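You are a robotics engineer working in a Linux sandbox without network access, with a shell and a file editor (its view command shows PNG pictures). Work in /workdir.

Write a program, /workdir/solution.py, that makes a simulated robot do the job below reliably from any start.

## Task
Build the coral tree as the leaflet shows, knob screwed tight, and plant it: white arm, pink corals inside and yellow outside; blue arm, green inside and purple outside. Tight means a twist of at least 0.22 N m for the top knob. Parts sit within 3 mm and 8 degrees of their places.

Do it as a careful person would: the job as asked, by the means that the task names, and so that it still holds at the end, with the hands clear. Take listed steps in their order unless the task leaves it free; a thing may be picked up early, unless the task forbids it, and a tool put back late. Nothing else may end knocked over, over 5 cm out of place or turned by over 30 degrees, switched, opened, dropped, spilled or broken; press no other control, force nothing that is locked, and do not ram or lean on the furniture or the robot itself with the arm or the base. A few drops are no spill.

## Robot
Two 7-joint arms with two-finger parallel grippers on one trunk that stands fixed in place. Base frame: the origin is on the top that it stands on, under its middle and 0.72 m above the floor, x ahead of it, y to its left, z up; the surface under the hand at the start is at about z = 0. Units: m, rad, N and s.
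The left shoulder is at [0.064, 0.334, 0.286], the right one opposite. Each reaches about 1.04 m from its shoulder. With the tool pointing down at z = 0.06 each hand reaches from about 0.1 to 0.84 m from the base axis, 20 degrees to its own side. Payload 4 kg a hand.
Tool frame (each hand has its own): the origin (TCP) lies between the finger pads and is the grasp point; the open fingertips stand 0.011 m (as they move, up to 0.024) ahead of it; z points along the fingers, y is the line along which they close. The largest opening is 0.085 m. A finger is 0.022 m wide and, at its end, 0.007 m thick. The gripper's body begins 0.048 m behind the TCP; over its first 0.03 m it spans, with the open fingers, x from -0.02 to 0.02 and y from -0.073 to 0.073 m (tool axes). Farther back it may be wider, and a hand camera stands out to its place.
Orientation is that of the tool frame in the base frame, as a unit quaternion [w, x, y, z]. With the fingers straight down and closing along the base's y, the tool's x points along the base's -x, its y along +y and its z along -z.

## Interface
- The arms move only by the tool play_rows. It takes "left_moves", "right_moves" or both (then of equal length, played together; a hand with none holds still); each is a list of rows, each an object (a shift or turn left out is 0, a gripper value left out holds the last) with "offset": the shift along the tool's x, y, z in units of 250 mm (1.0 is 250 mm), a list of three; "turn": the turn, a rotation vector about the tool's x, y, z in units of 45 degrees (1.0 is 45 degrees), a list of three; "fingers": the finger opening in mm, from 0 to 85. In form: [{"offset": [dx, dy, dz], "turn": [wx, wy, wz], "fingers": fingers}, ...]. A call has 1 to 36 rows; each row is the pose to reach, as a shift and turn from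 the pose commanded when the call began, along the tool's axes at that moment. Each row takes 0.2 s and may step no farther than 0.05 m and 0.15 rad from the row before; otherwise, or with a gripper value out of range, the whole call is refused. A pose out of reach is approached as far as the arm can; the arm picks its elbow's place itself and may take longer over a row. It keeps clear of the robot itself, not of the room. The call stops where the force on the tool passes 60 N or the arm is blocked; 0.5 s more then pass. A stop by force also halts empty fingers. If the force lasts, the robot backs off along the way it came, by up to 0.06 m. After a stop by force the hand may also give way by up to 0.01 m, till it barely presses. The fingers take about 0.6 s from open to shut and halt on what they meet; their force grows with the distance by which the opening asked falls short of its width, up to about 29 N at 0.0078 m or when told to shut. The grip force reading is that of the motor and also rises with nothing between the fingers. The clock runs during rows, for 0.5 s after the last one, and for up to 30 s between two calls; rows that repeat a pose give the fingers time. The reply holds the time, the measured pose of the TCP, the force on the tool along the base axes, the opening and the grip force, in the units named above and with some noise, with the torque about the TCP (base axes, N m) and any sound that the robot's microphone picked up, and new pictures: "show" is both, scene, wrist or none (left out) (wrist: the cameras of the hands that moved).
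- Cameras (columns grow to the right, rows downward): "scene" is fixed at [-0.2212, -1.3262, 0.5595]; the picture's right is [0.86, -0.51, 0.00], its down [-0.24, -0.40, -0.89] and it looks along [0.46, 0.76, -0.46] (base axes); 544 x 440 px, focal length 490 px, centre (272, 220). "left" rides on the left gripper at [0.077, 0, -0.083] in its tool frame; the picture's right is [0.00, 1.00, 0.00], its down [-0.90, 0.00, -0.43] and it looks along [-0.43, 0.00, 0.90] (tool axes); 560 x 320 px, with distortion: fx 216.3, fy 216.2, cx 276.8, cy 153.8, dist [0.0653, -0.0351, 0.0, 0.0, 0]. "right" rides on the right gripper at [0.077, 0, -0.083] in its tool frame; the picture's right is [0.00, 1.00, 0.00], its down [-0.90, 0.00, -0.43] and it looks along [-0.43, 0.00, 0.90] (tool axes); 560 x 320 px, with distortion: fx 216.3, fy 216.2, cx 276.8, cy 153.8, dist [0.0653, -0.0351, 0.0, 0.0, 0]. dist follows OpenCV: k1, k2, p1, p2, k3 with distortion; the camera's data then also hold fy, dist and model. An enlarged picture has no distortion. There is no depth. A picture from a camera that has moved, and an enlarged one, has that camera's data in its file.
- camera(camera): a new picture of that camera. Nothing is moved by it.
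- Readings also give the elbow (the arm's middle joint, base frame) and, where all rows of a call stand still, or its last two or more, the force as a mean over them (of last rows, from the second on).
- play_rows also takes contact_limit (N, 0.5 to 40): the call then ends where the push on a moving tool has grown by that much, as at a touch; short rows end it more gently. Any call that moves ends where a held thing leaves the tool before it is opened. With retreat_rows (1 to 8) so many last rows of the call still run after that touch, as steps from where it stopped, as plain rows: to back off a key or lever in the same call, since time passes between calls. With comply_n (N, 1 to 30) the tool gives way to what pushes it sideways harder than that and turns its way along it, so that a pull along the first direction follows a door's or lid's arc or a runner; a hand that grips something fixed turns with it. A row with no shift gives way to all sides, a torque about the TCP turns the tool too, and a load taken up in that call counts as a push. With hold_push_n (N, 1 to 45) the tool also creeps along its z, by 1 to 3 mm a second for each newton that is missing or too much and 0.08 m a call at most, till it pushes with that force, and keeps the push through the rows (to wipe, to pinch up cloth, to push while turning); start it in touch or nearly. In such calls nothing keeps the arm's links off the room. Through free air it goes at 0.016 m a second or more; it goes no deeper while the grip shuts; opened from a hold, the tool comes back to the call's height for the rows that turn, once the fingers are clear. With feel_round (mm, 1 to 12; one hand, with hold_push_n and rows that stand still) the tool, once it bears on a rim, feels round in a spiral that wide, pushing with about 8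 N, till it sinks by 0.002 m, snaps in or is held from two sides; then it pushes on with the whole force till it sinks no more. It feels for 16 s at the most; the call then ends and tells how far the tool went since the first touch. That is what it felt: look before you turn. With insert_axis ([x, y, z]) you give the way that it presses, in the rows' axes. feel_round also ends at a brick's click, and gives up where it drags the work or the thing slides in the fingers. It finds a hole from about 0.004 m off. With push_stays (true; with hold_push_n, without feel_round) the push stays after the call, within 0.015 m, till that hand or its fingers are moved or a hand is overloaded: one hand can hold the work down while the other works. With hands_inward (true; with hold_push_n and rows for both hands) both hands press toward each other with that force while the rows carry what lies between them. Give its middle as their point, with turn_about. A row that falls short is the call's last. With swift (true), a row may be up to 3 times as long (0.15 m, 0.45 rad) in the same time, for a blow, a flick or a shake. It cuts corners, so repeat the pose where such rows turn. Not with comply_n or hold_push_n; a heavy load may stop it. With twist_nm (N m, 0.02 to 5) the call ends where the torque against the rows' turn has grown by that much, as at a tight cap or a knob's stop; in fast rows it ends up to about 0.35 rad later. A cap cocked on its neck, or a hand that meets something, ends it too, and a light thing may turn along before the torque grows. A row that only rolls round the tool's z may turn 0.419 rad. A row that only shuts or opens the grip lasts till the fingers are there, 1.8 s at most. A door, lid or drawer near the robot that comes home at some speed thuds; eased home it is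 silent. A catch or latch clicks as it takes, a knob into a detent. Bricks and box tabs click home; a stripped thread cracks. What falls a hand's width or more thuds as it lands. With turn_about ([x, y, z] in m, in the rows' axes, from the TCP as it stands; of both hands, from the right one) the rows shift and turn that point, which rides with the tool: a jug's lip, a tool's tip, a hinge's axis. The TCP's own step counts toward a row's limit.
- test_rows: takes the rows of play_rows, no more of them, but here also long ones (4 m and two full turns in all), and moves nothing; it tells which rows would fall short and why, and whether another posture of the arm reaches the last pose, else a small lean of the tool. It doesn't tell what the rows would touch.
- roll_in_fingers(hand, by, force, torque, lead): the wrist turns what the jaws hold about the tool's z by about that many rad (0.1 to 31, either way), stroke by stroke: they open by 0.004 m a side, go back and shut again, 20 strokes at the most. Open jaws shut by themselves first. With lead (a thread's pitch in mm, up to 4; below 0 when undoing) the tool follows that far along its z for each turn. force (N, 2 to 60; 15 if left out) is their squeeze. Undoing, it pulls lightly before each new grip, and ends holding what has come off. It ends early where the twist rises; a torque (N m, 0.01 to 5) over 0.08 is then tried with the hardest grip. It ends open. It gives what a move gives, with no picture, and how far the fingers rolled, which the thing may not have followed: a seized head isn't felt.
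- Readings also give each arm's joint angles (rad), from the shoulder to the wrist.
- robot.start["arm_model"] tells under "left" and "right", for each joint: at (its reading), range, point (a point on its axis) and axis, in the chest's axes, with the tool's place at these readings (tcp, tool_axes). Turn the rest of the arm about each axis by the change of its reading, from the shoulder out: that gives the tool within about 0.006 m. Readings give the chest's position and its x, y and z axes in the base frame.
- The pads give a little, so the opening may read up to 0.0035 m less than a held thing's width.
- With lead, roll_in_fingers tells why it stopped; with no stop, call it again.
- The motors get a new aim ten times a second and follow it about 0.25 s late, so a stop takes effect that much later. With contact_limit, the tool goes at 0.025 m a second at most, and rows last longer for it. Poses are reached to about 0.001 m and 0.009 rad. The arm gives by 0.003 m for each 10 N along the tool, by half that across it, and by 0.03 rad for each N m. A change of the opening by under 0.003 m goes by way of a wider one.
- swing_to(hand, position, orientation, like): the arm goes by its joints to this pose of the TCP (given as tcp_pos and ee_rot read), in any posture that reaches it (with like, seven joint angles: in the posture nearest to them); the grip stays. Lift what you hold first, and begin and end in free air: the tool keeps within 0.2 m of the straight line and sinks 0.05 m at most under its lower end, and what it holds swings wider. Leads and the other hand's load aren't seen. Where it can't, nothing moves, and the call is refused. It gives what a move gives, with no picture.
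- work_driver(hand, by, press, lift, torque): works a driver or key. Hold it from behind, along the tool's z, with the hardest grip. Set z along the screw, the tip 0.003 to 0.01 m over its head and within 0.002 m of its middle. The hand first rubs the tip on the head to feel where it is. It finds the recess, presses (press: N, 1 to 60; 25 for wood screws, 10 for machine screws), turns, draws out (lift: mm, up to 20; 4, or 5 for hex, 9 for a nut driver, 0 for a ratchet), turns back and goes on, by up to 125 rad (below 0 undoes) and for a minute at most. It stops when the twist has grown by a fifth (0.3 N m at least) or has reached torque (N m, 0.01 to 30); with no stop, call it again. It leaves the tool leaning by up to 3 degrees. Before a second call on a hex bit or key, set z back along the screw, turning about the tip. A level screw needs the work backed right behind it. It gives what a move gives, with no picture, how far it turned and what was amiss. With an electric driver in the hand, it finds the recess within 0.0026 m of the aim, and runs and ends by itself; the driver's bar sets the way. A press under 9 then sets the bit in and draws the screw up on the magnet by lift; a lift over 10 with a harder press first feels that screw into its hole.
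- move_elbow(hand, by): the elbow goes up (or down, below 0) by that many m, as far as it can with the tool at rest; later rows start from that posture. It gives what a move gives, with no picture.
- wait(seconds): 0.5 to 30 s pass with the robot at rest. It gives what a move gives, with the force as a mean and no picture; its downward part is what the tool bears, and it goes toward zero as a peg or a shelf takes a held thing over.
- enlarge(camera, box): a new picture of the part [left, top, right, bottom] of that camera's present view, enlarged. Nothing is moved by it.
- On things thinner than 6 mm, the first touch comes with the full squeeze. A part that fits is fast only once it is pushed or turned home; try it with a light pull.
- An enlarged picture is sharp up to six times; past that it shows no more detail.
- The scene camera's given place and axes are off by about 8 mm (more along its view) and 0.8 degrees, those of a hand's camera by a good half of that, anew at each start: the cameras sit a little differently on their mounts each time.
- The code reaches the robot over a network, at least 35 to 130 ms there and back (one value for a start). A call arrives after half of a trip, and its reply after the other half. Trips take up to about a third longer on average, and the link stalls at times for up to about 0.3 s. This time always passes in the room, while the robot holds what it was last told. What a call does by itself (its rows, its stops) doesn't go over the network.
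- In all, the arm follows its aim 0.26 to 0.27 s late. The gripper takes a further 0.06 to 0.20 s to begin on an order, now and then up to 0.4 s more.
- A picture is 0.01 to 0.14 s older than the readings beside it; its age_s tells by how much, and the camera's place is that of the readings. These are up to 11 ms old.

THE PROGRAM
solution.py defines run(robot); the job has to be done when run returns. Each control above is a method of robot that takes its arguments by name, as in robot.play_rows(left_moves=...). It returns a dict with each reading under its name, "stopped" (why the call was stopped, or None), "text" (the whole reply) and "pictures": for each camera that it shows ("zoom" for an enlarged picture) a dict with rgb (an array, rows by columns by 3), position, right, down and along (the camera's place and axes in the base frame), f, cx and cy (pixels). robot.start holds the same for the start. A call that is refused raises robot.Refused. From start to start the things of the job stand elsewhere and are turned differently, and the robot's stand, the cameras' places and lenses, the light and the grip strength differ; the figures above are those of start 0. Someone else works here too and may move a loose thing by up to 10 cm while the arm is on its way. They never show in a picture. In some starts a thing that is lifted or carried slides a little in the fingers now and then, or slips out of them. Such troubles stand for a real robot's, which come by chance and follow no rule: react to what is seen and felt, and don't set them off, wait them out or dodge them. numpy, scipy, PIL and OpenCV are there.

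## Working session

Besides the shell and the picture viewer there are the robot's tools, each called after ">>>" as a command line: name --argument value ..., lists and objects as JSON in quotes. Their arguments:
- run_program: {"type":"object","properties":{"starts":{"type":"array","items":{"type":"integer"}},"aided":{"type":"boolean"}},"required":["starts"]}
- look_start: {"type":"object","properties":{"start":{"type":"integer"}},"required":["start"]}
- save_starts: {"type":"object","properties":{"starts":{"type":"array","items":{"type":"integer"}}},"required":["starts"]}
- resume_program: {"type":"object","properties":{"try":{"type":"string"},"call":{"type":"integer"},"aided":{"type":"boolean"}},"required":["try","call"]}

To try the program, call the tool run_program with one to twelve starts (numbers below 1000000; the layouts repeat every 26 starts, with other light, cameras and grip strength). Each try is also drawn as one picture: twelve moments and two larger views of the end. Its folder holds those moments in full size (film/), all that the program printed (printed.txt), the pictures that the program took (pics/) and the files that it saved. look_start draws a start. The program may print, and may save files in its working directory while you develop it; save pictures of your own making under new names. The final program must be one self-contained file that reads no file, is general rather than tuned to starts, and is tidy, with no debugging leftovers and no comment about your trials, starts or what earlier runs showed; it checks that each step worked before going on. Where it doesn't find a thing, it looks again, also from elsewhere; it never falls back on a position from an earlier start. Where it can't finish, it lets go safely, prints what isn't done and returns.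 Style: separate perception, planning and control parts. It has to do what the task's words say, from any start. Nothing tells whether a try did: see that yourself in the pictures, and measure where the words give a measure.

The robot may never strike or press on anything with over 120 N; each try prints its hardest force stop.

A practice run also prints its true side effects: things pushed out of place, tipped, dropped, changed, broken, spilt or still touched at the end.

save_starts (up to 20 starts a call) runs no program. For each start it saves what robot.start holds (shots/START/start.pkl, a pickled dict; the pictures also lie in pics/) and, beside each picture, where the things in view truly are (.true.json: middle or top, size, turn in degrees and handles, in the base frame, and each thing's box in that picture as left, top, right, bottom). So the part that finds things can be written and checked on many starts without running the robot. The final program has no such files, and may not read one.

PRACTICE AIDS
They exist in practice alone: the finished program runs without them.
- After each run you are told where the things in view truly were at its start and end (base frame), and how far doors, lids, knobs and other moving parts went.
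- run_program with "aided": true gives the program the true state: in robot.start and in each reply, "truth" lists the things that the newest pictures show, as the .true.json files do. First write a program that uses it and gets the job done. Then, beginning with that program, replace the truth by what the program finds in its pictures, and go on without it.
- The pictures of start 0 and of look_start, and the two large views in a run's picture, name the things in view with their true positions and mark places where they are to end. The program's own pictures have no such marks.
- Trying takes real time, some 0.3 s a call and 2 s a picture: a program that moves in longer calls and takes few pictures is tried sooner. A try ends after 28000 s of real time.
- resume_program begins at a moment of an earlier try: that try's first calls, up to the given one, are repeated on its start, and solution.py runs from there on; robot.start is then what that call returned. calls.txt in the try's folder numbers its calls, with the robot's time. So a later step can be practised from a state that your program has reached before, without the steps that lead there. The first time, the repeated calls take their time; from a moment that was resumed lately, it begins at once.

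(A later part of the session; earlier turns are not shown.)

```bash
cd /workdir; ls; wc -l src/*; cat src/1_geometry.py src/2_kit.py
```

```text
ba0.py
build.py
core.py
dev.py
ed.py
lg.sh
logx.py
mkscenes.py
mock.py
mont.py
ov.py
pics
rect.py
runs
scenes
sh.py
shots
show.py
solution.py
src
start0
t1.py
t10.py
t2.py
t3.py
t4.py
t5.py
t6.py
t7.py
t8.py
t9.py
tmp
topview.py
xlib.py
  182 src/1_geometry.py
  215 src/2_kit.py
  401 src/3_perception.py
  191 src/4_scene.py
  400 src/5_planning.py
  124 src/6_control.py
  237 src/7_job.py
 1750 total
"""Builds the coral tree as its leaflet shows, screws the knob tight and plants the corals.

The file has six parts: geometry, the kit, perception, planning, control and the job itself.
Poses are 4 x 4 matrices in the base frame unless said otherwise; units are m, rad, N and N m.
"""
import itertools
import math
from contextlib import contextmanager
from dataclasses import dataclass, field, replace
from functools import lru_cache

import cv2
import numpy as np
from scipy.optimize import least_squares, linear_sum_assignment
from scipy.spatial.transform import Rotation

# ======================================================================================
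# Geometry
# ======================================================================================

X, Y, Z = np.eye(3)
DEGREE = np.pi / 180


def frame(position=(0, 0, 0), rotation=None):
    pose = np.eye(4)
    pose[:3, 3] = position
    if rotation is not None:
        pose[:3, :3] = rotation
    return pose


def shift(x=0.0, y=0.0, z=0.0):
    return frame((x, y, z))


def turn(vector):
    return frame(rotation=cv2.Rodrigues(np.asarray(vector, float))[0])


def twist(six):
    """The pose given by a shift and a rotation vector."""
    return frame(six[:3]) @ turn(six[3:])


def on_table(x, y, yaw=0.0, z=0.0):
    return twist((x, y, z, 0, 0, yaw))


def inverse(pose):
    return frame(-pose[:3, 3] @ pose[:3, :3], pose[:3, :3].T)


def apply(pose, points):
    return np.asarray(points) @ pose[:3, :3].T + pose[:3, 3]


def rotation_vector(pose):
    return Rotation.from_matrix(pose[:3, :3]).as_rotvec()


def distance(a, b):
    return float(np.linalg.norm(a[:3, 3] - b[:3, 3]))


def angle(a, b):
    return float(np.arccos(np.clip((np.sum(a[:3, :3] * b[:3, :3]) - 1) / 2, -1, 1)))


def step_between(a, b):
    """The shift and rotation vector that lead from a to b, in a's axes."""
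    step = inverse(a) @ b
    return np.r_[step[:3, 3], rotation_vector(step)]


def straight(a, b):
    """Poses along the straight way from a to b."""
    n = math.ceil(max(distance(a, b) / 0.02, angle(a, b) / 0.12, 1))
    step = step_between(a, b)
    return [a @ twist(step * k / n) for k in range(n + 1)]


def lean(pose):
    """The angle between the pose's z and the vertical."""
    return math.acos(np.clip(pose[2, 2], -1, 1))


def pointing_down(yaw, tilt=0.0):
    """Tool axes with the fingers down; a positive tilt brings the camera over the fingertips."""
    return turn(Z * yaw) @ turn(Y * (np.pi + tilt))


def ring(radius, z, x=0.0, y=0.0, corners=24):
    a = np.arange(corners) * 2 * np.pi / corners
    return np.c_[x + radius * np.cos(a), y + radius * np.sin(a), np.full(corners, z)]


def rectangle(length, width, z):
    return np.array([(a * length / 2, b * width / 2, z) for a, b in ((1, 1), (-1, 1), (-1, -1), (1, -1))])


def ball(centre, radius):
    k = np.arange(160) + 0.5
    z = 1 - k / 80
    flat = np.sqrt(1 - z * z)
    return np.add(centre, radius * np.c_[flat * np.cos(2.39996 * k), flat * np.sin(2.39996 * k), z])


class Solid:
    """A box or an upright cylinder, kept as ten planes so that many are tested at once."""

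    NORMALS = np.vstack([ring(1, 0, corners=8), Z, -Z])

    def __init__(self, pose, size, is_round=False):
        self.pose, self.size, self.is_round = pose, np.array(size, float), is_round
        reach = np.abs(self.NORMALS) @ self.size / 2
        if is_round:
            reach[:8] = self.size[0] / 2
        normals = self.NORMALS @ pose[:3, :3].T
        self.planes = np.c_[normals, -reach - normals @ pose[:3, 3]].astype(np.float32)
        half = np.abs(pose[:3, :3]) @ self.size / 2
        self.low, self.high = pose[:3, 3] - half, pose[:3, 3] + half

    def moved(self, pose):
        return Solid(pose @ self.pose, self.size, self.is_round)

    def grown(self, margin):
        return Solid(self.pose, self.size + 2 * margin, self.is_round)

    def corners(self):
        shape = ring(0.5, 0, corners=12) if self.is_round else rectangle(1, 1, 0)
        return apply(self.pose, np.vstack([shape - Z / 2, shape + Z / 2]) * self.size)

    def gap(self, points):
        """A lower bound of each point's distance; below zero inside."""
        flat = np.reshape(points, (-1, 3)).astype(np.float32)
        return (self.planes[:, :3] @ flat.T + self.planes[:, 3:]).max(0).reshape(np.shape(points)[:-1])

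    def spheres(self, largest=0.010):
        """Rows of (x, y, z, radius) that fill the solid and mark its corners."""
        radius = min(largest, self.size.min() / 2)
        room = self.size / 2 - radius
        axes = [np.linspace(-r, r, int(np.ceil(2 * r / (1.6 * radius) - 1e-6)) + 1) for r in room]
        centres = np.array(list(itertools.product(*axes)))
        if self.is_round:
            out = np.linalg.norm(centres[:, :2], axis=1, keepdims=True)
            centres[:, :2] *= np.minimum(1, room[0] / (out + 1e-9))
        return np.vstack([np.insert(apply(self.pose, centres), 3, radius, axis=1),
                          np.insert(self.corners(), 3, 0, axis=1)])


def block(xs, ys, zs):
    spans = np.array([xs, ys, zs], float)
    return Solid(frame(spans.mean(1)), np.ptp(spans, axis=1))


def slab(length, width, foot, top, x=0.0, y=0.0, is_round=False):
    return Solid(shift(x, y, (foot + top) / 2), (length, width, top - foot), is_round)


def cylinder(diameter, foot, top, x=0.0, y=0.0):
    return slab(diameter, diameter, foot, top, x, y, is_round=True)


def rod(start, end, diameter):
    along = np.subtract(end, start)
    axes = Rotation.align_vectors([along], [Z])[0].as_matrix()
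    return Solid(frame(start + along / 2, axes), (diameter, diameter, np.linalg.norm(along)), is_round=True)


def hidden(eye, points, solids, margin=0.0):
    """For each point, whether one of the solids, grown by the margin, stands between it and the eye."""
    if not solids or not len(points):
        return np.zeros(len(points), bool)
    planes = np.array([s.planes for s in solids], float)
    at_eye = (planes[..., :3] @ eye + planes[..., 3] - margin)[..., None]
    slope = planes[..., :3] @ (points - eye).T + 1e-12
    crossing = -at_eye / slope
    enter = np.where(slope < 0, crossing, 0).max(1)
    leave = np.where(slope > 0, crossing, 1).min(1)
    return (np.maximum(enter, 0) < np.minimum(leave, 0.985)).any(0)


# ======================================================================================
# The kit, the leaflet's steps and the shape of the robot
# ======================================================================================


@dataclass(eq=False)
class Contour:
    """A convex shape whose outline shows in a picture: one of its cues is higher inside than outside."""
    corners: np.ndarray
    cues: str                       # names, parted by spaces
    facing: np.ndarray = None       # set for a flat shape, which is seen from this side only
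    is_hole: bool = False


@dataclass(eq=False)
class Kind:
    """A kind of thing. Its frame lies in the middle of its body's underside, x along the long side."""
    name: str
    size: tuple                     # of the body, which is what the fingers hold
    colour: str
    contours: list
    fits: int = 2                   # in how many turns about z it fits its seat; 0 for any
    is_round: bool = False
    extras: list = field(default_factory=list)      # solids besides the body
    peg: float = 0.0                # length of the peg under the body

    def __post_init__(self):
        self.solids = [slab(*self.size[:2], 0, self.size[2], is_round=self.is_round)] + self.extras
        self.middle = Z * self.size[2] / 2
        self.corners = np.vstack([solid.corners() for solid in self.solids])
        self.grip_floor = 0.0018 if self.size[2] < 0.02 else max(0.005, self.size[2] - 0.028)
        self.radius = max(np.linalg.norm(c.corners - self.middle, axis=1).max() for c in self.contours)


def through_holes(height, square=True, round_at=(), radius=0.0055):
    holes = []
    for z, facing in ((height, Z), (0.0, -Z)):
        shapes = [rectangle(0.021, 0.021, z)] * square + [ring(radius, z, x) for x in round_at]
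        holes += [Contour(shape, "dark", facing, is_hole=True) for shape in shapes]
    return holes


def bright_part(name, size, colour, fits, round_at=(), is_round=False):
    """A part whose top face stands out from its shaded sides."""
    faces = [Contour(ring(size[0] / 2, z, corners=36) if is_round else rectangle(*size[:2], z), colour, facing)
             for z, facing in ((size[2], Z), (0.0, -Z))]
    return Kind(name, size, colour, faces + through_holes(size[2], True, round_at), fits, is_round)


def dark_part(name, size, fits, holes, bevel=0.0003):
    """A part of which the silhouette stands out."""
    corners = np.vstack([rectangle(size[0] - 2 * bevel, size[1] - 2 * bevel, z) for z in (bevel, size[2] - bevel)])
    return Kind(name, size, "dark", [Contour(corners, "dark")] + holes, fits)


@lru_cache(None)
def close_up(kind):
    """The kind as it shows between the fingers: with both its faces and its silhouette, against any background."""
    faces = [contour for contour in kind.contours if not contour.is_hole]
    if faces[0].facing is not None:
        more = [Contour(np.vstack([face.corners for face in faces]), kind.colour + " white dark")]
    else:
        more = [Contour(faces[0].corners[4:], "white dark", Z)] * (kind.colour == "dark")
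    return replace(kind, contours=kind.contours + more)


def coral(colour, height, limbs):
    """A grey disc with a peg below and coloured limbs above, each (start, end, radius) in mm."""
    contours = [Contour(np.vstack([ball(a, r), ball(b, r)]) / 1000, colour) for a, b, r in limbs]
    contours.append(Contour(np.vstack([ring(0.0137, 0.0005), ring(0.0137, 0.0075)]), "white"))
    return Kind(colour + " coral", (0.028, 0.028, 0.008), colour, contours, 0, True,
                [cylinder(0.027, 0.010, height), cylinder(0.010, -0.016, 0)], peg=0.016)


PLATE_TOP, POST_TOP, STUD_TOP, PIN_TOP = 0.012, 0.168, 0.185, 0.033
PINS = [(x, y) for x in (-0.072, 0.072) for y in (-0.016, 0.016)]
TRAY_HOLES = [shift(x, y, 0.022) for x in (-0.081, -0.027, 0.027, 0.081) for y in (-0.028, 0.028)]

STAND = Kind("stand", (0.22, 0.13, PLATE_TOP), "slate",
             [Contour(rectangle(0.219, 0.129, PLATE_TOP - 0.0003), "slate", Z),
              Contour(np.vstack([ring(0.004, POST_TOP), ring(0.004, STUD_TOP - 0.001)]), "white")],
             extras=[slab(0.02, 0.02, 0, POST_TOP), cylinder(0.009, POST_TOP, STUD_TOP)]
             + [cylinder(0.009, 0, PIN_TOP, x, y) for x, y in PINS])
TRAY = dark_part("tray", (0.22, 0.11, 0.022), 2, [])
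WEIGHT = dark_part("ballast weight", (0.06, 0.048, 0.016), 2, through_holes(0.016, False, (-0.016, 0.016), 0.005), 0.0005)
SHORT_COLLAR = dark_part("short collar", (0.03, 0.03, 0.025), 4, through_holes(0.025))
LONG_COLLAR = bright_part("long collar", (0.03, 0.03, 0.05), "white", 4)
WHITE_ARM = bright_part("white arm", (0.31, 0.036, 0.012), "white", 2, (-0.13, -0.08, 0.08, 0.13))
BLUE_ARM = bright_part("blue arm", (0.26, 0.036, 0.012), "blue", 2, (-0.11, -0.06, 0.06, 0.11))
TAG = bright_part("number tag", (0.048, 0.048, 0.008), "yellow", 4, is_round=True)
KNOB = Kind("top knob", (0.036, 0.036, 0.035), "orange",
            [Contour(np.vstack([ring(0.0177, 0.0), ring(0.0177, 0.026), ring(0.011, 0.035)]), "orange")], 0, True)
PINK = coral("pink", 0.038, [((0, 0, 21), (0, 0, 24), 13.5)])
GREEN = coral("green", 0.030, [((0, 0, 17), (0, 0, 18), 12)])
YELLOW = coral("yellow", 0.053, [((0, 0, 8), (0, 0, 50), 3)])
PURPLE = coral("purple", 0.045, [((0, 0, 8), (0, 0, 40), 8)])
CORALS = (PINK, GREEN, YELLOW, PURPLE)

LEAFLET_WIDTH, LEAFLET_SLOPE = 0.42, 62 * DEGREE
THREAD_LENGTH, THREAD_PITCH = 0.005, 0.001
TIGHT = 0.22


@dataclass(eq=False)
class Step:
    """A step of the leaflet: a part sinks by `depth` into its seat, which is given in the frame of its base."""
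    kind: Kind
    base: Kind
    seat: np.ndarray
    depth: float


def leaflet_steps():
    steps = [Step(WEIGHT, STAND, on_table(x, 0, 90 * DEGREE, PLATE_TOP), PIN_TOP - PLATE_TOP) for x in (-0.072, 0.072)]
    height = PLATE_TOP
    for kind, yaw in ((LONG_COLLAR, 0), (WHITE_ARM, 0), (LONG_COLLAR, 0), (BLUE_ARM, 90), (SHORT_COLLAR, 0), (TAG, 0)):
        steps.append(Step(kind, STAND, on_table(0, 0, yaw * DEGREE, height), STUD_TOP - height))
        height += kind.size[2]
    steps.append(Step(KNOB, STAND, shift(z=height + THREAD_LENGTH), STUD_TOP - height - THREAD_LENGTH))
    for kind, base, x in ((PINK, WHITE_ARM, 0.08), (YELLOW, WHITE_ARM, 0.13),
                          (GREEN, BLUE_ARM, 0.06), (PURPLE, BLUE_ARM, 0.11)):
        steps += [Step(kind, base, shift(side * x, 0, base.size[2]), kind.peg) for side in (-1, 1)]
    return steps


STEPS = leaflet_steps()
KIT = [STAND, TRAY] + [step.kind for step in STEPS]

CAMERA_MOUNT = shift(0.077, 0, -0.0827) @ turn(Y * -25.5 * DEGREE) @ turn(Z * 90 * DEGREE)
TRUNK = [cylinder(0.11, 0, 0.1), block((-0.12, 0.08), (-0.03, 0.03), (0, 0.105)), rod((0, 0, 0.1), (-0.2, 0, 0.85), 0.06)]


def fingertip(opening):
    """How far the fingertips stand ahead of the TCP: they move on an arc."""
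    return 0.05715 * np.sqrt(1 - ((opening / 2 - 0.0052) / 0.05715) ** 2) - 0.0327


def hand_shape(opening):
    """The hand in the tool frame, as three lists of solids: fingers, knuckles, and all behind them."""
    half, tip = opening / 2, fingertip(opening)
    fingers, knuckles = [], []
    for side in (-1, 1):
        fingers += [block((-0.011, 0.011), side * np.add(half, (0, 0.007)), (tip - 0.038, tip)),
                    block((-0.009, 0.009), side * np.add(half, (0.005, 0.0145)), (tip - 0.038, tip - 0.008))]
        knuckles += [block((-0.019, 0.019), side * np.add(half, (0, 0.034)), (tip - 0.054, tip - 0.036)),
                     block((-0.020, 0.020), (side * 0.3 * half, side * min(half + 0.046, 0.075)), (-0.056, tip - 0.050))]
    behind = [block((-0.020, 0.020), (-0.073, 0.073), (-0.100, -0.048)),        # body
              block((-0.055, -0.031), (-0.013, 0.013), (-0.126, -0.084)),       # cable socket
              block((0.067, 0.102), (-0.014, 0.014), (-0.119, -0.083)),         # hand camera
              block((0.036, 0.072), (-0.010, 0.010), (-0.128, -0.098)),         # its stalk
              block((0.038, 0.081), (-0.047, 0.047), (-0.178, -0.142)),         # housing on the wrist
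              cylinder(0.080, -0.150, -0.086)]                                  # coupling
    return fingers, knuckles, behind


class Kinematics:
    """An arm whose shoulder axes meet, as do those of its wrist; with all joints at zero it points straight up."""

    def __init__(self, model, chest):
        placed, points, axes = chest, [], []
        for reading, point, axis in zip(model["at"], model["point"], np.array(model["axis"])):
            points.append(apply(placed, point))
            axes.append(placed[:3, :3] @ axis)
            placed = placed @ frame(point) @ turn(-reading * axis) @ inverse(frame(point))
        tool = placed @ frame(model["tcp"], np.transpose(model["tool_axes"]))
        self.signs = np.sign(np.sum(axes, axis=1))
        self.shoulder = np.r_[points[0][:2], points[1][2]]
        self.lengths = np.diff([points[1][2], points[3][2], points[5][2], tool[2, 3]])
        self.flange = frame(rotation=tool[:3, :3])
        self.low, self.high = np.transpose(model["range"])
        self.column = cylinder(0.115, 0, self.shoulder[2] + 0.14, *self.shoulder[:2])

    def forward(self, joints):
        """The places of the elbow and the wrist, and the tool's pose."""
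        a = self.signs * joints
        pose, places = frame(self.shoulder), []
        for k, length in enumerate(self.lengths):
            pose = pose @ turn(Z * a[2 * k]) @ turn(Y * a[2 * k + 1]) @ shift(z=length)
            places.append(pose[:3, 3])
        return places[0], places[1], pose @ turn(Z * a[6]) @ self.flange

    def wrist(self, tool):
        return tool[:3, 3] - self.lengths[2] * tool[:3, 2]

    def solve(self, tool, near=None):
        """The joint angles that give this pose with the elbow up, or None; `near` keeps the wrist from flipping."""
        upper, fore, _ = self.lengths
        x, y, z = self.wrist(tool) - self.shoulder
        bend = (x * x + y * y + z * z - upper ** 2 - fore ** 2) / (2 * upper * fore)
        if abs(bend) > 0.95:
            return None
        swing, elbow = math.atan2(y, x), math.acos(bend)
        lift = math.atan2(math.hypot(x, y), z) - math.atan2(fore * math.sin(elbow), upper + fore * bend)
        rest = (turn(Z * swing) @ turn(Y * (lift + elbow))).T @ tool @ self.flange.T
        side = math.copysign(1, rest[0, 2] if near is None else
                             rest[0, 2] * math.cos(near[4]) + rest[1, 2] * math.sin(self.signs[4] * near[4]))
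        return self.signs * (swing, lift, 0, elbow, math.atan2(side * rest[1, 2], side * rest[0, 2]),
                             side * math.acos(max(-1, min(1, rest[2, 2]))),
                             math.atan2(side * rest[2, 1], -side * rest[2, 0]))

    def strain(self, joints):
        """A cost that rises near the joints' ends."""
        if joints is None:
            return math.inf
        left = np.minimum(joints - self.low, self.high - joints)
        left[3] = min(left[3], joints[3] - 0.3)
        return math.inf if left.min() < 0.03 else float((np.maximum(1 - left / 0.25, 0) ** 2).sum())

    def links(self, joints):
        """The column, the upper arm and the forearm as solids."""
        elbow, wrist, tool = self.forward(joints)
        ends = np.vstack([np.linspace(self.shoulder, elbow, 4), wrist, apply(tool, -0.15 * Z)])
        return [self.column] + [rod(a, b, 0.1) for a, b in zip(ends, ends[1:])]
```

```bash
cd /workdir; cat src/3_perception.py
```

```text
# ======================================================================================
# Perception
# ======================================================================================

# For each cue: its weights on red, green and blue, and the relative step at a clear edge.
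CUES = {
    "white": ((0.33, 0.34, 0.33), 0.22),
    "dark": ((-0.33, -0.34, -0.33), 0.45),
    "slate": ((-1, 0, 1), 0.14),
    "blue": ((-1, 0, 1), 0.5),
    "yellow": ((0.5, 0.5, -1), 0.4),
    "orange": ((1, -0.7, -0.3), 0.5),
    "pink": ((0.8, -1, 0.2), 0.25),
    "green": ((-0.5, 1, -0.5), 0.25),
    "purple": ((0.4, -1, 0.6), 0.25),
}


class Camera:
    """What has been learnt of a hand's camera: its true seat on its mount, and its colour cast."""

    def __init__(self):
        self.error = np.zeros(6)
        self.gains = None
        self.is_calibrated = False


class View:
    """An undistorted picture of a hand's camera."""

    def __init__(self, picture, camera, tool, hand_solids):
        self.camera, self.tool, self.hand_solids = camera, tool, hand_solids
        self.raw = picture["rgb"]
        self.given = camera_place(picture)
        self.focal, self.centre = picture["f"], np.array([picture["cx"], picture["cy"]]) - 0.5
        self.size = np.array(self.raw.shape[1::-1])
        self._images = {}
        self.refresh()

    def refresh(self):
        """Takes over the camera's newest calibration."""
        self.pose = self.given @ twist(self.camera.error)
        self.eye = self.pose[:3, 3]
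        self.rgb = self.raw.astype(np.float32) * (1 if self.camera.gains is None else self.camera.gains)
        self._images.clear()

    def balance(self):
        """Sets the camera's gains so that the table in this wide view is grey."""
        self.camera.gains = self.table_colour().mean() / self.table_colour()
        self.refresh()

    def project(self, points, pose=None):
        pose = self.pose if pose is None else pose
        local = (points - pose[:3, 3]) @ pose[:3, :3]
        return self.centre + self.focal * local[..., :2] / np.maximum(local[..., 2:], 1e-3)

    def scale(self, point):
        """Pixels for each metre at that point."""
        return self.focal / max((point - self.eye) @ self.pose[:3, 2], 0.02)

    def contains(self, pixels, border=3):
        return ((pixels >= border) & (pixels < self.size - 1 - border)).all(-1)

    def cue(self, name, blur=0.7):
        key = (name, round(blur, 1))
        if key not in self._images:
            self._images[key] = cv2.GaussianBlur(self.rgb @ np.float32(CUES[name][0]), (0, 0), key[1])
        return self._images[key]

    def steps(self, name, blur):
        """The cue's gradient, scaled so that a clear edge has a length of one."""
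        key = (name, round(blur, 1), "steps")
        if key not in self._images:
            cue = self.cue(name, blur)
            gradient = np.dstack([cv2.Sobel(cue, -1, 1, 0), cv2.Sobel(cue, -1, 0, 1)]) / 8
            gain = 2.2 * np.hypot(blur, 1.0) / CUES[name][1] / (self.cue("white", blur) + 15)
            self._images[key] = (gradient * gain[..., None]).astype(np.float32)
        return self._images[key]

    def mask(self, solids):
        """The pixels that these solids cover."""
        mask = np.zeros(self.raw.shape[:2], np.uint8)
        for solid in solids:
            corners = solid.corners()
            if ((corners - self.eye) @ self.pose[:3, 2]).min() > 0.005:
                cv2.fillConvexPoly(mask, cv2.convexHull(self.project(corners).astype(np.int32)), 1)
        return mask > 0

    def table_colour(self):
        """The commonest colour that is not dark, which is that of the table in a wide view."""
        if "table" not in self._images:
            pixels = self.rgb[~self.mask(self.hand_solids)][::7]
            light = pixels.mean(1)
            low, high = np.percentile(light, (40, 80))
            self._images["table"] = np.median(pixels[(light >= low) & (light <= high)], axis=0)
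        return self._images["table"]

    def likeness(self, colour):
        """For each pixel, from 0 to 1, how well it goes with that colour."""
        def ramp(value, low, high):
            return np.clip((value - low) / (high - low), 0, 1)

        def over(a, b):
            return (a - b) / (a + b + 12)

        if colour in self._images:
            return self._images[colour]
        r, g, b = cv2.split(self.rgb)
        light = (r + g + b) / self.table_colour().sum()
        rules = {
            "white": lambda: ramp(light, 0.3, 1.3) * ramp(abs(over(r, b)), 0.3, 0.15),
            "dark": lambda: ramp(light, 0.52, 0.2),
            "slate": lambda: ramp(over(b, r), 0.04, 0.1) * ramp(over(b, r), 0.4, 0.3) * ramp(light, 0.2, 0.35),
            "blue": lambda: ramp(over(b, r), 0.25, 0.4) * ramp(over(g, r), 0.05, 0.15),
            "yellow": lambda: ramp(over(g, b), 0.16, 0.3) * ramp(over(r, g), 0.3, 0.2) * ramp(over(r, g), -0.06, 0),
            "orange": lambda: ramp(over(r, g), 0.2, 0.35) * ramp(over(g, b), 0.0, 0.12),
            "pink": lambda: ramp(over(r, g), 0.08, 0.16) * ramp(over(b, g), 0.0, 0.05) * ramp(over(r, b), -0.03, 0.03),
            "green": lambda: ramp(over(g, r), 0.04, 0.1) * ramp(over(g, b), 0.04, 0.12),
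            "purple": lambda: ramp(over(b, g), 0.18, 0.3) * ramp(over(r, g), 0.02, 0.08) * ramp(over(b, r), 0.05, 0.15),
        }
        return self._images.setdefault(colour, rules[colour]().astype(np.float32))


def camera_place(picture):
    axes = np.array([picture["right"], picture["down"], picture["along"]]).T
    return frame(picture["position"], Rotation.from_matrix(axes).as_matrix())


def sample(image, pixels):
    """The image's values at a two-dimensional array of pixel positions."""
    return cv2.remap(image, pixels.astype(np.float32), None, cv2.INTER_LINEAR, borderMode=cv2.BORDER_REPLICATE)


def outline(view, kind, pose, blockers, count=160):
    """Points on the kind's contours that the view would show, in the kind's frame.

    Gives the points, their inward normals in the picture, their contours' numbers, and the share in sight.
    """
    eye = apply(inverse(pose), view.eye)
    loops = []
    for number, contour in enumerate(kind.contours):
        sight = eye - contour.corners.mean(0)
        if contour.facing is None or sight @ contour.facing > 0.15 * np.linalg.norm(sight):
            pixels = view.project(apply(pose, contour.corners))
            order = cv2.convexHull(pixels.astype(np.float32), returnPoints=False)[:, 0]
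            order = np.r_[order, order[0]]
            along = np.r_[0, np.cumsum(np.linalg.norm(np.diff(pixels[order], axis=0), axis=1) + 1e-9)]
            loops.append((number, contour.corners[order], pixels[order], along))
    density = count / max(sum(math.sqrt(loop[3][-1]) for loop in loops), 1)
    points, normals, numbers = [np.zeros((0, 3))], [np.zeros((0, 2))], [np.zeros(0, int)]
    for number, corners, pixels, along in loops:
        n = int(np.clip(along[-1] / np.clip(math.sqrt(along[-1]) / density, 1.5, 10), 8, 600))
        at = (np.arange(n) + 0.5) * along[-1] / n
        side = np.searchsorted(along, at) - 1
        length = np.diff(along)[side, None]
        points.append(corners[side] + (corners[side + 1] - corners[side]) * (at - along[side])[:, None] / length)
        normals.append((pixels[side + 1] - pixels[side])[:, ::-1] * (-1, 1) / length)
        numbers.append(np.full(n, number))
    points, normals, numbers = map(np.concatenate, (points, normals, numbers))
    placed = apply(pose, points)
    seen = view.contains(view.project(placed))
    seen[seen] = ~hidden(view.eye, placed[seen], view.hand_solids + list(blockers), 0.0015)
    return points[seen], normals[seen], numbers[seen], seen.mean() if len(seen) else 0.0


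@dataclass(eq=False)
class Edges:
    """Edges found in a view, each with the point of the kind's contours that it belongs to."""
    view: View
    points: np.ndarray
    normals: np.ndarray
    numbers: np.ndarray
    pixels: np.ndarray
    strength: np.ndarray
    trust: np.ndarray       # low where a dark thing meets its own shadow
    in_sight: float

    def misses(self, pose, camera_pose=None):
        """By how many pixels each point lies inside its edge."""
        return ((self.view.project(apply(pose, self.points), camera_pose) - self.pixels) * self.normals).sum(1)


def find_edges(view, kind, pose, blockers, reach):
    """Looks across each contour, `reach` to either side, for the step in the contour's cue."""
    points, normals, numbers, in_sight = outline(view, kind, pose, blockers)
    pixels = view.project(apply(pose, points))
    strength = np.zeros(len(points))
    span = max(2.0, reach * view.scale(apply(pose, kind.middle)))
    offsets = np.arange(-np.ceil(span) - 2.5, np.ceil(span) + 2.6, 0.5)
    for number in np.unique(numbers):
        cues, mine = kind.contours[number].cues.split(), numbers == number
        lines = pixels[mine, None] + normals[mine, None] * offsets[:, None]
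        aside = normals[mine, None, ::-1] * (1.2, -1.2)
        profiles = np.array([sum(sample(view.cue(cue), lines + k * aside) for k in (-1, 0, 1)) / 3 / CUES[cue][1]
                             for cue in cues])
        light = sample(view.cue("white"), lines)[:, 5:-5]
        slope = profiles[..., 6:-2] - profiles[..., 2:-6]
        before, here, after = slope[..., :-2], slope[..., 1:-1], slope[..., 2:]
        contrast = (profiles[..., 10:] - profiles[..., :-10]) / (light + 15)
        contrast = np.where((here >= before) & (here > after) & (here > 0), contrast, 0)
        best = np.argmax(contrast.max(0) * np.exp(-(offsets[5:-5] / span) ** 2), axis=1)
        each = np.arange(len(best))
        at = (contrast.argmax(0)[each, best], each, best)
        fine = 0.25 * (after[at] - before[at]) / np.maximum(2 * here[at] - before[at] - after[at], 1e-6)
        pixels[mine] += normals[mine] * (offsets[5:-5][best] + np.clip(fine, -0.25, 0.25))[:, None]
        strength[mine] = np.clip((contrast[at] - 0.2) / 0.6, 0, 1)
    at_foot = apply(pose, points)[:, 2] < min(kind.solids[0].moved(pose).low[2], PLATE_TOP) + 0.002
    return Edges(view, points, normals, numbers, pixels, strength,
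                 strength * np.where(at_foot & (kind.colour == "dark"), 0.05, 1), in_sight)


@dataclass(eq=False)
class Sighting:
    pose: np.ndarray
    quality: float          # the share of the contours in sight that lies on edges
    edges: list

    @property
    def in_sight(self):
        return max(e.in_sight for e in self.edges)


PLANAR = (0.02, 0.02, 0, 0, 0, 0.5)


def refine(views, kind, pose, blockers=(), plane=None, freedom=PLANAR, reaches=(0.003, 0.0015, 0.001)):
    """Fits the kind's contours to the edges near them.

    `freedom` tells how far the thing may shift along and turn about the axes of `plane`, by default the table's.
    """
    plane = frame(apply(pose, kind.middle)) if plane is None else plane
    moves = np.diag(freedom)[np.nonzero(freedom)]
    local = inverse(plane) @ pose
    amounts = np.zeros(len(moves))
    scales = [view.scale(plane[:3, 3]) for view in views]
    tolerances = [max(0.7, 0.0003 * scale) for scale in scales]
    for reach in reaches:
        edges = [find_edges(view, kind, pose, blockers, reach) for view in views]
        trust = np.concatenate([e.trust for e in edges])

        def misses(values):
            moved = plane @ twist(values @ moves) @ local
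            return np.concatenate([e.misses(moved) / t for e, t in zip(edges, tolerances)])

        for softness in (reach / 0.0007, 1.5, 1.0):
            now = misses(amounts)
            slopes = np.array([(misses(amounts + d) - now) / 1e-3 for d in np.eye(len(moves)) * 1e-3])
            weighted = slopes * trust / (1 + (now / softness) ** 2)
            amounts -= np.linalg.solve(weighted @ slopes.T + 10 * np.eye(len(moves)), weighted @ now + 10 * amounts)
        pose = plane @ twist(amounts @ moves) @ local
    strength = np.concatenate([e.strength for e in edges])
    quality = np.mean(strength * np.exp(-(misses(amounts) / 2) ** 2)) if len(strength) >= 12 else 0.0
    return Sighting(pose, float(quality), edges)


def search(view, kind, pose, spread, turns, blockers=(), plane=None):
    """The pose that suits the view best among shifts of up to `spread` in the plane and those turns in it."""
    plane = frame(apply(pose, kind.middle)) if plane is None else plane
    scale = view.scale(plane[:3, 3])
    step = max(spread / 8, 0.001, 1.2 / scale)
    line = np.arange(-np.ceil(spread / step), np.ceil(spread / step) + 1) * step
    shifts = np.array(list(itertools.product(line, line))) @ plane[:3, :2].T
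    best = (-np.inf, pose)
    for by in turns:
        turned = plane @ turn(Z * by) @ inverse(plane) @ pose
        points, normals, numbers, _ = outline(view, kind, turned, blockers, 80)
        total = np.zeros(len(shifts))
        for number in np.unique(numbers):
            mine = numbers == number
            pixels = view.project(apply(turned, points[mine]) + shifts[:, None])
            steps = np.array([sample(view.steps(cue, max(0.7, 0.45 * step * scale)), pixels)
                              for cue in kind.contours[number].cues.split()])
            across = (steps * normals[mine]).sum(-1)
            along = abs(steps[..., 0] * normals[mine, 1] - steps[..., 1] * normals[mine, 0])
            total += (np.tanh(np.maximum(across - 0.5 * along, 0).max(0) * 0.8) * view.contains(pixels)).sum(1)
        score = total / (len(points) + 5) - 0.02 * np.linalg.norm(shifts, axis=1) / spread
        if score.max() > best[0]:
            best = (score.max(), frame(shifts[score.argmax()]) @ turned)
    return best[1]


def turns_within(kind, limit):
    """Turns of up to `limit` to either side, close enough to each other for a search."""
    n = int(np.ceil(limit / min(0.003 / kind.radius, 0.12)))
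    return sorted(np.linspace(-limit, limit, 2 * n + 1), key=abs)


def locate(view, kind, pose, blockers=(), spread=0.010, swivel=0.1, plane=None):
    """Finds a thing that is near that pose."""
    rough = search(view, kind, pose, spread, turns_within(kind, swivel), blockers, plane)
    return refine([view], kind, rough, blockers, plane)


def between_pads(kind, in_hand):
    """A pose in the tool frame as the shut pads leave it: centred between them and square to them."""
    closing = in_hand[1, :3]
    across = closing * (1, 1, 0) if kind.is_round else np.round(closing)
    across = in_hand[:3, :3] @ across / np.linalg.norm(across)
    squared = turn(np.cross(across, Y)) @ in_hand
    return shift(y=-apply(squared, kind.middle)[1]) @ squared


def locate_held(view, kind, in_hand):
    """Finds a held thing, which may have slid along the pads."""
    pads = view.tool @ frame(0.014 * Z, np.transpose([Z, X, Y]))
    return locate(view, close_up(kind), view.tool @ in_hand, spread=0.008, swivel=0.3, plane=pads)


def colour_share(view, kind, pose, blockers=()):
    """How well the pixels just within the kind's outline go with its colour."""
    points, normals, numbers, _ = outline(view, kind, pose, blockers)
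    own = np.array([c.cues.startswith(kind.colour) and not c.is_hole for c in kind.contours])[numbers]
    if not own.any():
        return 0.0
    pixels = view.project(apply(pose, points[own])) + normals[own] * 0.0023 * view.scale(apply(pose, kind.middle))
    return float(sample(view.likeness(kind.colour), pixels[None]).mean())


def table_map(view, image, height, cell, blockers=()):
    """The image as seen from straight above, for things of that height: (map, where it is valid, cell places)."""
    xs = np.arange(-0.12, 0.66, cell)
    ys = view.eye[1] + np.arange(-0.66, 0.66, cell)
    places = np.dstack(np.meshgrid(xs, ys) + (np.full((len(ys), len(xs)), height),))
    pixels = view.project(places)
    valid = view.contains(pixels) & (sample(view.mask(view.hand_solids + list(blockers)).astype(np.float32), pixels) == 0)
    left, top, width, rows = cv2.boundingRect(valid.astype(np.uint8))
    part = np.s_[top:top + max(rows, 1), left:left + max(width, 1)]
    return sample(image, pixels[part]), valid[part], places[part]


def stencil(kind, pose, cell):
    """A filter that answers to the kind's colour within its outline from above, and not around it or in its holes."""
    half = int((kind.radius + 0.012) / cell)
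    body, holes = np.zeros((2, 2 * half + 1, 2 * half + 1), np.uint8)
    for contour in kind.contours:
        if contour.is_hole or contour.cues == kind.colour:
            corners = (apply(pose, contour.corners) - apply(pose, kind.middle))[:, :2] / cell + half
            cv2.fillConvexPoly(holes if contour.is_hole else body,
                               cv2.convexHull(np.round(corners * 16).astype(np.int32)), 1, shift=4)
    holes = cv2.erode(holes, np.ones((2, 2), np.uint8)) * (kind.colour != "dark")
    around = cv2.dilate(body, np.ones((2 * int(0.008 / cell) + 1,) * 2, np.uint8)) - body
    face = body * (1 - holes)
    hole_weight = 0.6 if holes.sum() > 4 else 0.0
    return (face / face.sum() - hole_weight * holes / max(holes.sum(), 1)
            - (1 - hole_weight) * around / around.sum()).astype(np.float32)


def detect(view, kind, blockers=(), rest=np.eye(4), most=5):
    """Sightings of the kind anywhere in a wide view, lying on the table in the pose `rest` turned about z."""
    cell = 0.002 if kind.radius < 0.05 else 0.004
    middle = apply(rest, kind.middle)
    height = kind.solids[0].moved(rest).high[2] if kind.contours[0].facing is not None else middle[2]
    likeness, valid, places = table_map(view, view.likeness(kind.colour), height, cell, blockers)
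    if valid.sum() < 100:
        return []
    likeness = np.where(valid, likeness, np.median(likeness[valid]))
    period = 2 * np.pi / (kind.fits or 24) if rest[2, 2] > 0.99 else 2 * np.pi
    yaws = np.linspace(0, period, int(np.ceil(period / min(0.012 / kind.radius, 0.27))), endpoint=False)
    answers = np.array([cv2.filter2D(likeness, -1, stencil(kind, turn(Z * yaw) @ rest, cell),
                                     borderType=cv2.BORDER_REPLICATE) for yaw in yaws])
    best = answers.max(0) * valid
    sightings = []
    for _ in range(most):
        at = np.unravel_index(best.argmax(), best.shape)
        if best[at] < 0.15:
            break
        best[np.linalg.norm(places - places[at], axis=2) < max(0.02, kind.size[1] / 2)] = 0
        pose = on_table(*places[at][:2], yaws[answers[:, at[0], at[1]].argmax()]) @ shift(*-middle[:2]) @ rest
        swivel = period / 2 if kind.radius < 0.05 and kind.fits else period / len(yaws)
        seen = locate(view, kind, pose, blockers, 0.004 + 2 * cell, swivel)
        seen.quality *= min(1.0, colour_share(view, kind, seen.pose, blockers) / 0.55) * min(1.0, seen.in_sight / 0.7)
        sightings.append(seen)
    return sorted(sightings, key=lambda s: -s.quality)


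def fit_camera(camera, groups):
    """Finds the camera's seat on its mount. Each group holds one thing's sightings; gives the things' poses."""
    starts = [max(group, key=lambda s: s.quality).pose for group in groups]
    expected = np.array([0.004, 0.004, 0.008, 0.008, 0.008, 0.008])

    def poses_of(values):
        return [pose @ on_table(*own[:3]) for pose, own in zip(starts, values[6:].reshape(-1, 4))]

    def misses(values):
        seat, rows = twist(values[:6]), []
        for group, pose, swell in zip(groups, poses_of(values), values[9::4]):
            for sighting in group:
                edges = sighting.edges[0]
                off = edges.misses(pose, edges.view.given @ seat) / edges.view.scale(pose[:3, 3]) + swell
                rows.append(off[edges.trust > 0.6])
        return rows

    def costs(values):
        return np.concatenate([np.concatenate(misses(values)) / 0.0004, values[:6] / expected, values[9::4] / 0.0003])

    guess = np.r_[camera.error, np.zeros(4 * len(groups))]
    values = least_squares(costs, guess, loss="soft_l1", x_scale=1e-3, max_nfev=40).x
    camera.error = values[:6]
    return poses_of(values)
```

```bash
cd /workdir; cat src/4_scene.py
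```

```text
def find_leaflet(views, stand):
    """The middle of the leaflet's foot. It leans back behind the stand, where the views agree on its print."""
    across, up = np.meshgrid(np.arange(-0.36, 0.36, 0.003), np.arange(0.01, 0.14, 0.003))
    face = np.dstack([up * math.cos(LEAFLET_SLOPE), across, up * math.sin(LEAFLET_SLOPE)])
    prints = [(view.cue("white", 1.5) - view.cue("white", 6)) * ~view.mask(view.hand_solids) for view in views]
    window = np.ones(round(LEAFLET_WIDTH / 0.003))
    best = (-math.inf, None)
    for x, yaw in itertools.product(np.arange(0.07, 0.34, 0.005), np.arange(-12, 13, 2) * DEGREE):
        foot = on_table(stand[0, 3] + x, stand[1, 3], yaw)
        pixels = [view.project(apply(foot, face)) for view in views]
        patches = np.array([sample(image, at) * view.contains(at) for view, image, at in zip(views, prints, pixels)])
        agreement = (patches.sum(0) ** 2 - (patches ** 2).sum(0)).sum(0)
        score = np.convolve(agreement, window, "same")
        if score.max() > best[0]:
            best = (score.max(), foot @ shift(y=across[0, score > 0.98 * score.max()].mean() if score.max() > 0 else 0))
    return best[1]


def leaning_wall(foot, width):
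    """A thick wall that rises from the y axis of this frame and leans back toward its x, like a leaflet."""
    run = UNKNOWN_HEIGHT / math.tan(LEAFLET_SLOPE)
    face = block((0, 0.15), (-width / 2, width / 2), (0, UNKNOWN_HEIGHT / math.sin(LEAFLET_SLOPE)))
    back = block((run, 1.0), (-width / 2, width / 2), (0, UNKNOWN_HEIGHT))
    return [face.moved(foot @ turn(Y * (np.pi / 2 - LEAFLET_SLOPE))), back.moved(foot)]


LANDMARKS = (STAND, BLUE_ARM, WHITE_ARM, TAG, KNOB, TRAY)
UNKNOWN_HEIGHT = 0.3        # what stands on parts of the table that have not been looked at may be this tall
SURROUNDINGS = [block((-1, 1), (-2, 2), (-0.1, 0)), block((0.72, 1), (-2, 2), (0, 1.5))]    # table, and beyond it


@dataclass(eq=False)
class Thing:
    kind: Kind
    pose: np.ndarray
    base: "Thing" = None        # what it sits on, if not on the table
    state: str = "loose"        # or "held", "lost" or "fitted"

    @property
    def solids(self):
        return [solid.moved(self.pose) for solid in self.kind.solids]

    @property
    def middle(self):
        return apply(self.pose, self.kind.middle)


class Scene:
    """What is known of the things on the table."""

    def __init__(self, fixtures):
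        self.things = []
        self.fixtures = fixtures
        self.leaflet = []
        self.span = None        # the stretch of y in which the table is known to hold nothing but the kit
        self.unknown = [block((-0.3, 1), (-2, 2), (0, UNKNOWN_HEIGHT))]

    def all(self, kind, state=None):
        return [thing for thing in self.things if thing.kind is kind and state in (None, thing.state)]

    def missing(self):
        return [kind for kind in dict.fromkeys(KIT) if len(self.all(kind)) < KIT.count(kind)]

    def standing(self, without=()):
        return [thing for thing in self.things if thing.state in ("loose", "fitted") and thing not in without]

    def lying_about(self, without=()):
        """The parts that lie on the table by themselves."""
        return [thing for thing in self.standing(without) if thing.base is None and thing.kind not in (STAND, TRAY)]

    def obstacles(self, without=()):
        solids = SURROUNDINGS + TRUNK + self.leaflet + self.unknown
        for thing in self.standing(without):
            solids += [solid.grown(0.002) for solid in thing.solids] if thing in self.lying_about() else thing.solids
        return solids

    def blockers(self, thing=None):
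        """What may hide the thing from a camera."""
        floor = thing.solids[0].low[2] + 0.003 if thing else 0.0
        solids = self.fixtures + self.leaflet + [s for other in self.standing([thing]) for s in other.solids]
        return [solid for solid in solids if solid.high[2] > floor]

    def move(self, thing, pose):
        """Notes a thing's new pose; what sits on it goes along."""
        change = pose @ inverse(thing.pose)
        thing.pose = pose
        for other in self.things:
            if other.base is thing:
                self.move(other, change @ other.pose)

    @contextmanager
    def supposing(self, poses):
        """For the time being, takes these things to be at those poses."""
        before = {thing: thing.pose for thing in poses}
        for thing in poses:
            thing.pose = poses[thing]
        yield
        for thing in poses:
            thing.pose = before[thing]

    def update(self, view, thing, spread=0.012, swivel=0.15, extra=()):
        """Corrects the thing's pose from the view. Gives whether it is there, or None if the view cannot tell."""
        blockers = self.blockers(thing) + list(extra)
        if len(outline(view, thing.kind, thing.pose, blockers)[0]) < 30:
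            return None
        seen = locate(view, thing.kind, thing.pose, blockers, spread, swivel * bool(thing.kind.fits))
        self.note(thing, seen, view)
        if seen.quality < 0.4 or colour_share(view, thing.kind, seen.pose, blockers) < 0.3:
            return False
        self.move(thing, seen.pose)
        return True

    def note(self, thing, seen, view):
        pass

    def candidates(self, views, kind, rest=np.eye(4)):
        """Sightings of the kind where nothing else is known to be, judged in all views; best first."""
        blockers, found = self.blockers(), []
        sightings = [seen for view in views for seen in detect(view, kind, blockers, rest) if seen.quality > 0.35]
        for seen in sorted(sightings, key=lambda s: -s.quality):
            if all(distance(seen.pose, other.pose) > 0.015 for other in found):
                showing = [view for view in views if outline(view, kind, seen.pose, blockers)[3] > 0.8 * seen.in_sight]
                seen = refine(showing or [seen.edges[0].view], kind, seen.pose, blockers)
                share = np.mean([colour_share(edges.view, kind, seen.pose, blockers) for edges in seen.edges])
                seen.quality *= min(1.0, share / 0.55) * min(1.0, seen.in_sight / 0.7)
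                if kind is TRAY:
                    seen.quality *= 0.5 + min(0.9, 2 * coral_shares(views, seen.pose).max(1).mean())
                if kind not in LANDMARKS and any(solid.gap(seen.pose[:3, 3]) < 0.01 for solid in self.unknown):
                    seen.quality *= 0.7
                found.append(seen)
        return sorted(found, key=lambda s: -s.quality)

    def discover(self, views, kinds, least=0.56):
        """Adds the things of these kinds that are still missing and show clearly in the views."""
        for kind in kinds:
            for seen in self.candidates(views, kind) if kind in self.missing() else ():
                if seen.quality > least and kind in self.missing() and all(
                        distance(seen.pose, twin.pose) > 0.9 * kind.size[1] for twin in self.all(kind)):
                    self.things.append(Thing(kind, seen.pose))

    def read_tray(self, views):
        """Notes which coral stands in which hole of the tray."""
        tray = self.all(TRAY)[0]
        _, kinds = linear_sum_assignment(np.tile(coral_shares(views, tray.pose), 2), maximize=True)
        self.things = [thing for thing in self.things if thing.kind not in CORALS]
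        self.things += [Thing(CORALS[k % 4], tray.pose @ hole, tray) for k, hole in zip(kinds, TRAY_HOLES)]

    def calibrate(self, views):
        """Calibrates the camera that took these views on the well-marked things that several of them show."""
        for spread in (0.025, 0.006):
            groups = {}
            for thing in self.standing():
                if thing.kind in LANDMARKS:
                    blockers = self.blockers(thing)
                    group = [locate(view, thing.kind, thing.pose, blockers, spread, 0.03) for view in views
                             if outline(view, thing.kind, thing.pose, blockers)[3] > 0.5]
                    groups[thing] = [seen for seen in group if seen.quality > 0.5]
            groups = {thing: group for thing, group in groups.items() if len(group) > 1}
            if not groups:
                return False
            for thing, pose in zip(groups, fit_camera(views[0].camera, list(groups.values()))):
                self.move(thing, pose)
            for view in views:
                view.refresh()
        return True

    def free_holes(self, tray, coral):
        others = self.standing([tray, coral])
        return [hole for hole in TRAY_HOLES if all(distance(tray.pose @ hole, other.pose) > 0.03 for other in others)]

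    def fence(self):
        """Takes the table between the outermost things of the kit as known, and walls in the rest."""
        ys = [y for thing in self.standing() for solid in thing.solids for y in (solid.low[1], solid.high[1])]
        self.span = (min(ys) + 0.06, max(ys) - 0.1)
        self.unknown = (leaning_wall(on_table(0.3, min(ys) - 0.04, -np.pi / 2), 1.2)
                        + leaning_wall(on_table(0.3, max(ys) + 0.04, np.pi / 2), 1.2))


def coral_shares(views, tray):
    """For each hole of a tray at that pose, how much of each coral's colour shows above it."""
    points = np.array([apply(tray @ hole, ball((0, 0, 0.022), 0.008)) for hole in TRAY_HOLES])
    total, weights = np.zeros((len(points), len(CORALS))), np.full((len(points), 1), 1e-6)
    for view in views:
        pixels, sights = view.project(points), view.eye - points.mean(1)
        weight = (sights[:, 2] / np.linalg.norm(sights, axis=1)) ** 6 * view.contains(pixels).all(1)
        weight *= ~hidden(view.eye, points.mean(1), view.hand_solids, 0.003)
        total += np.transpose([sample(view.likeness(kind.colour), pixels).mean(1) * weight for kind in CORALS])
        weights += weight[:, None]
    return total / weights
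```

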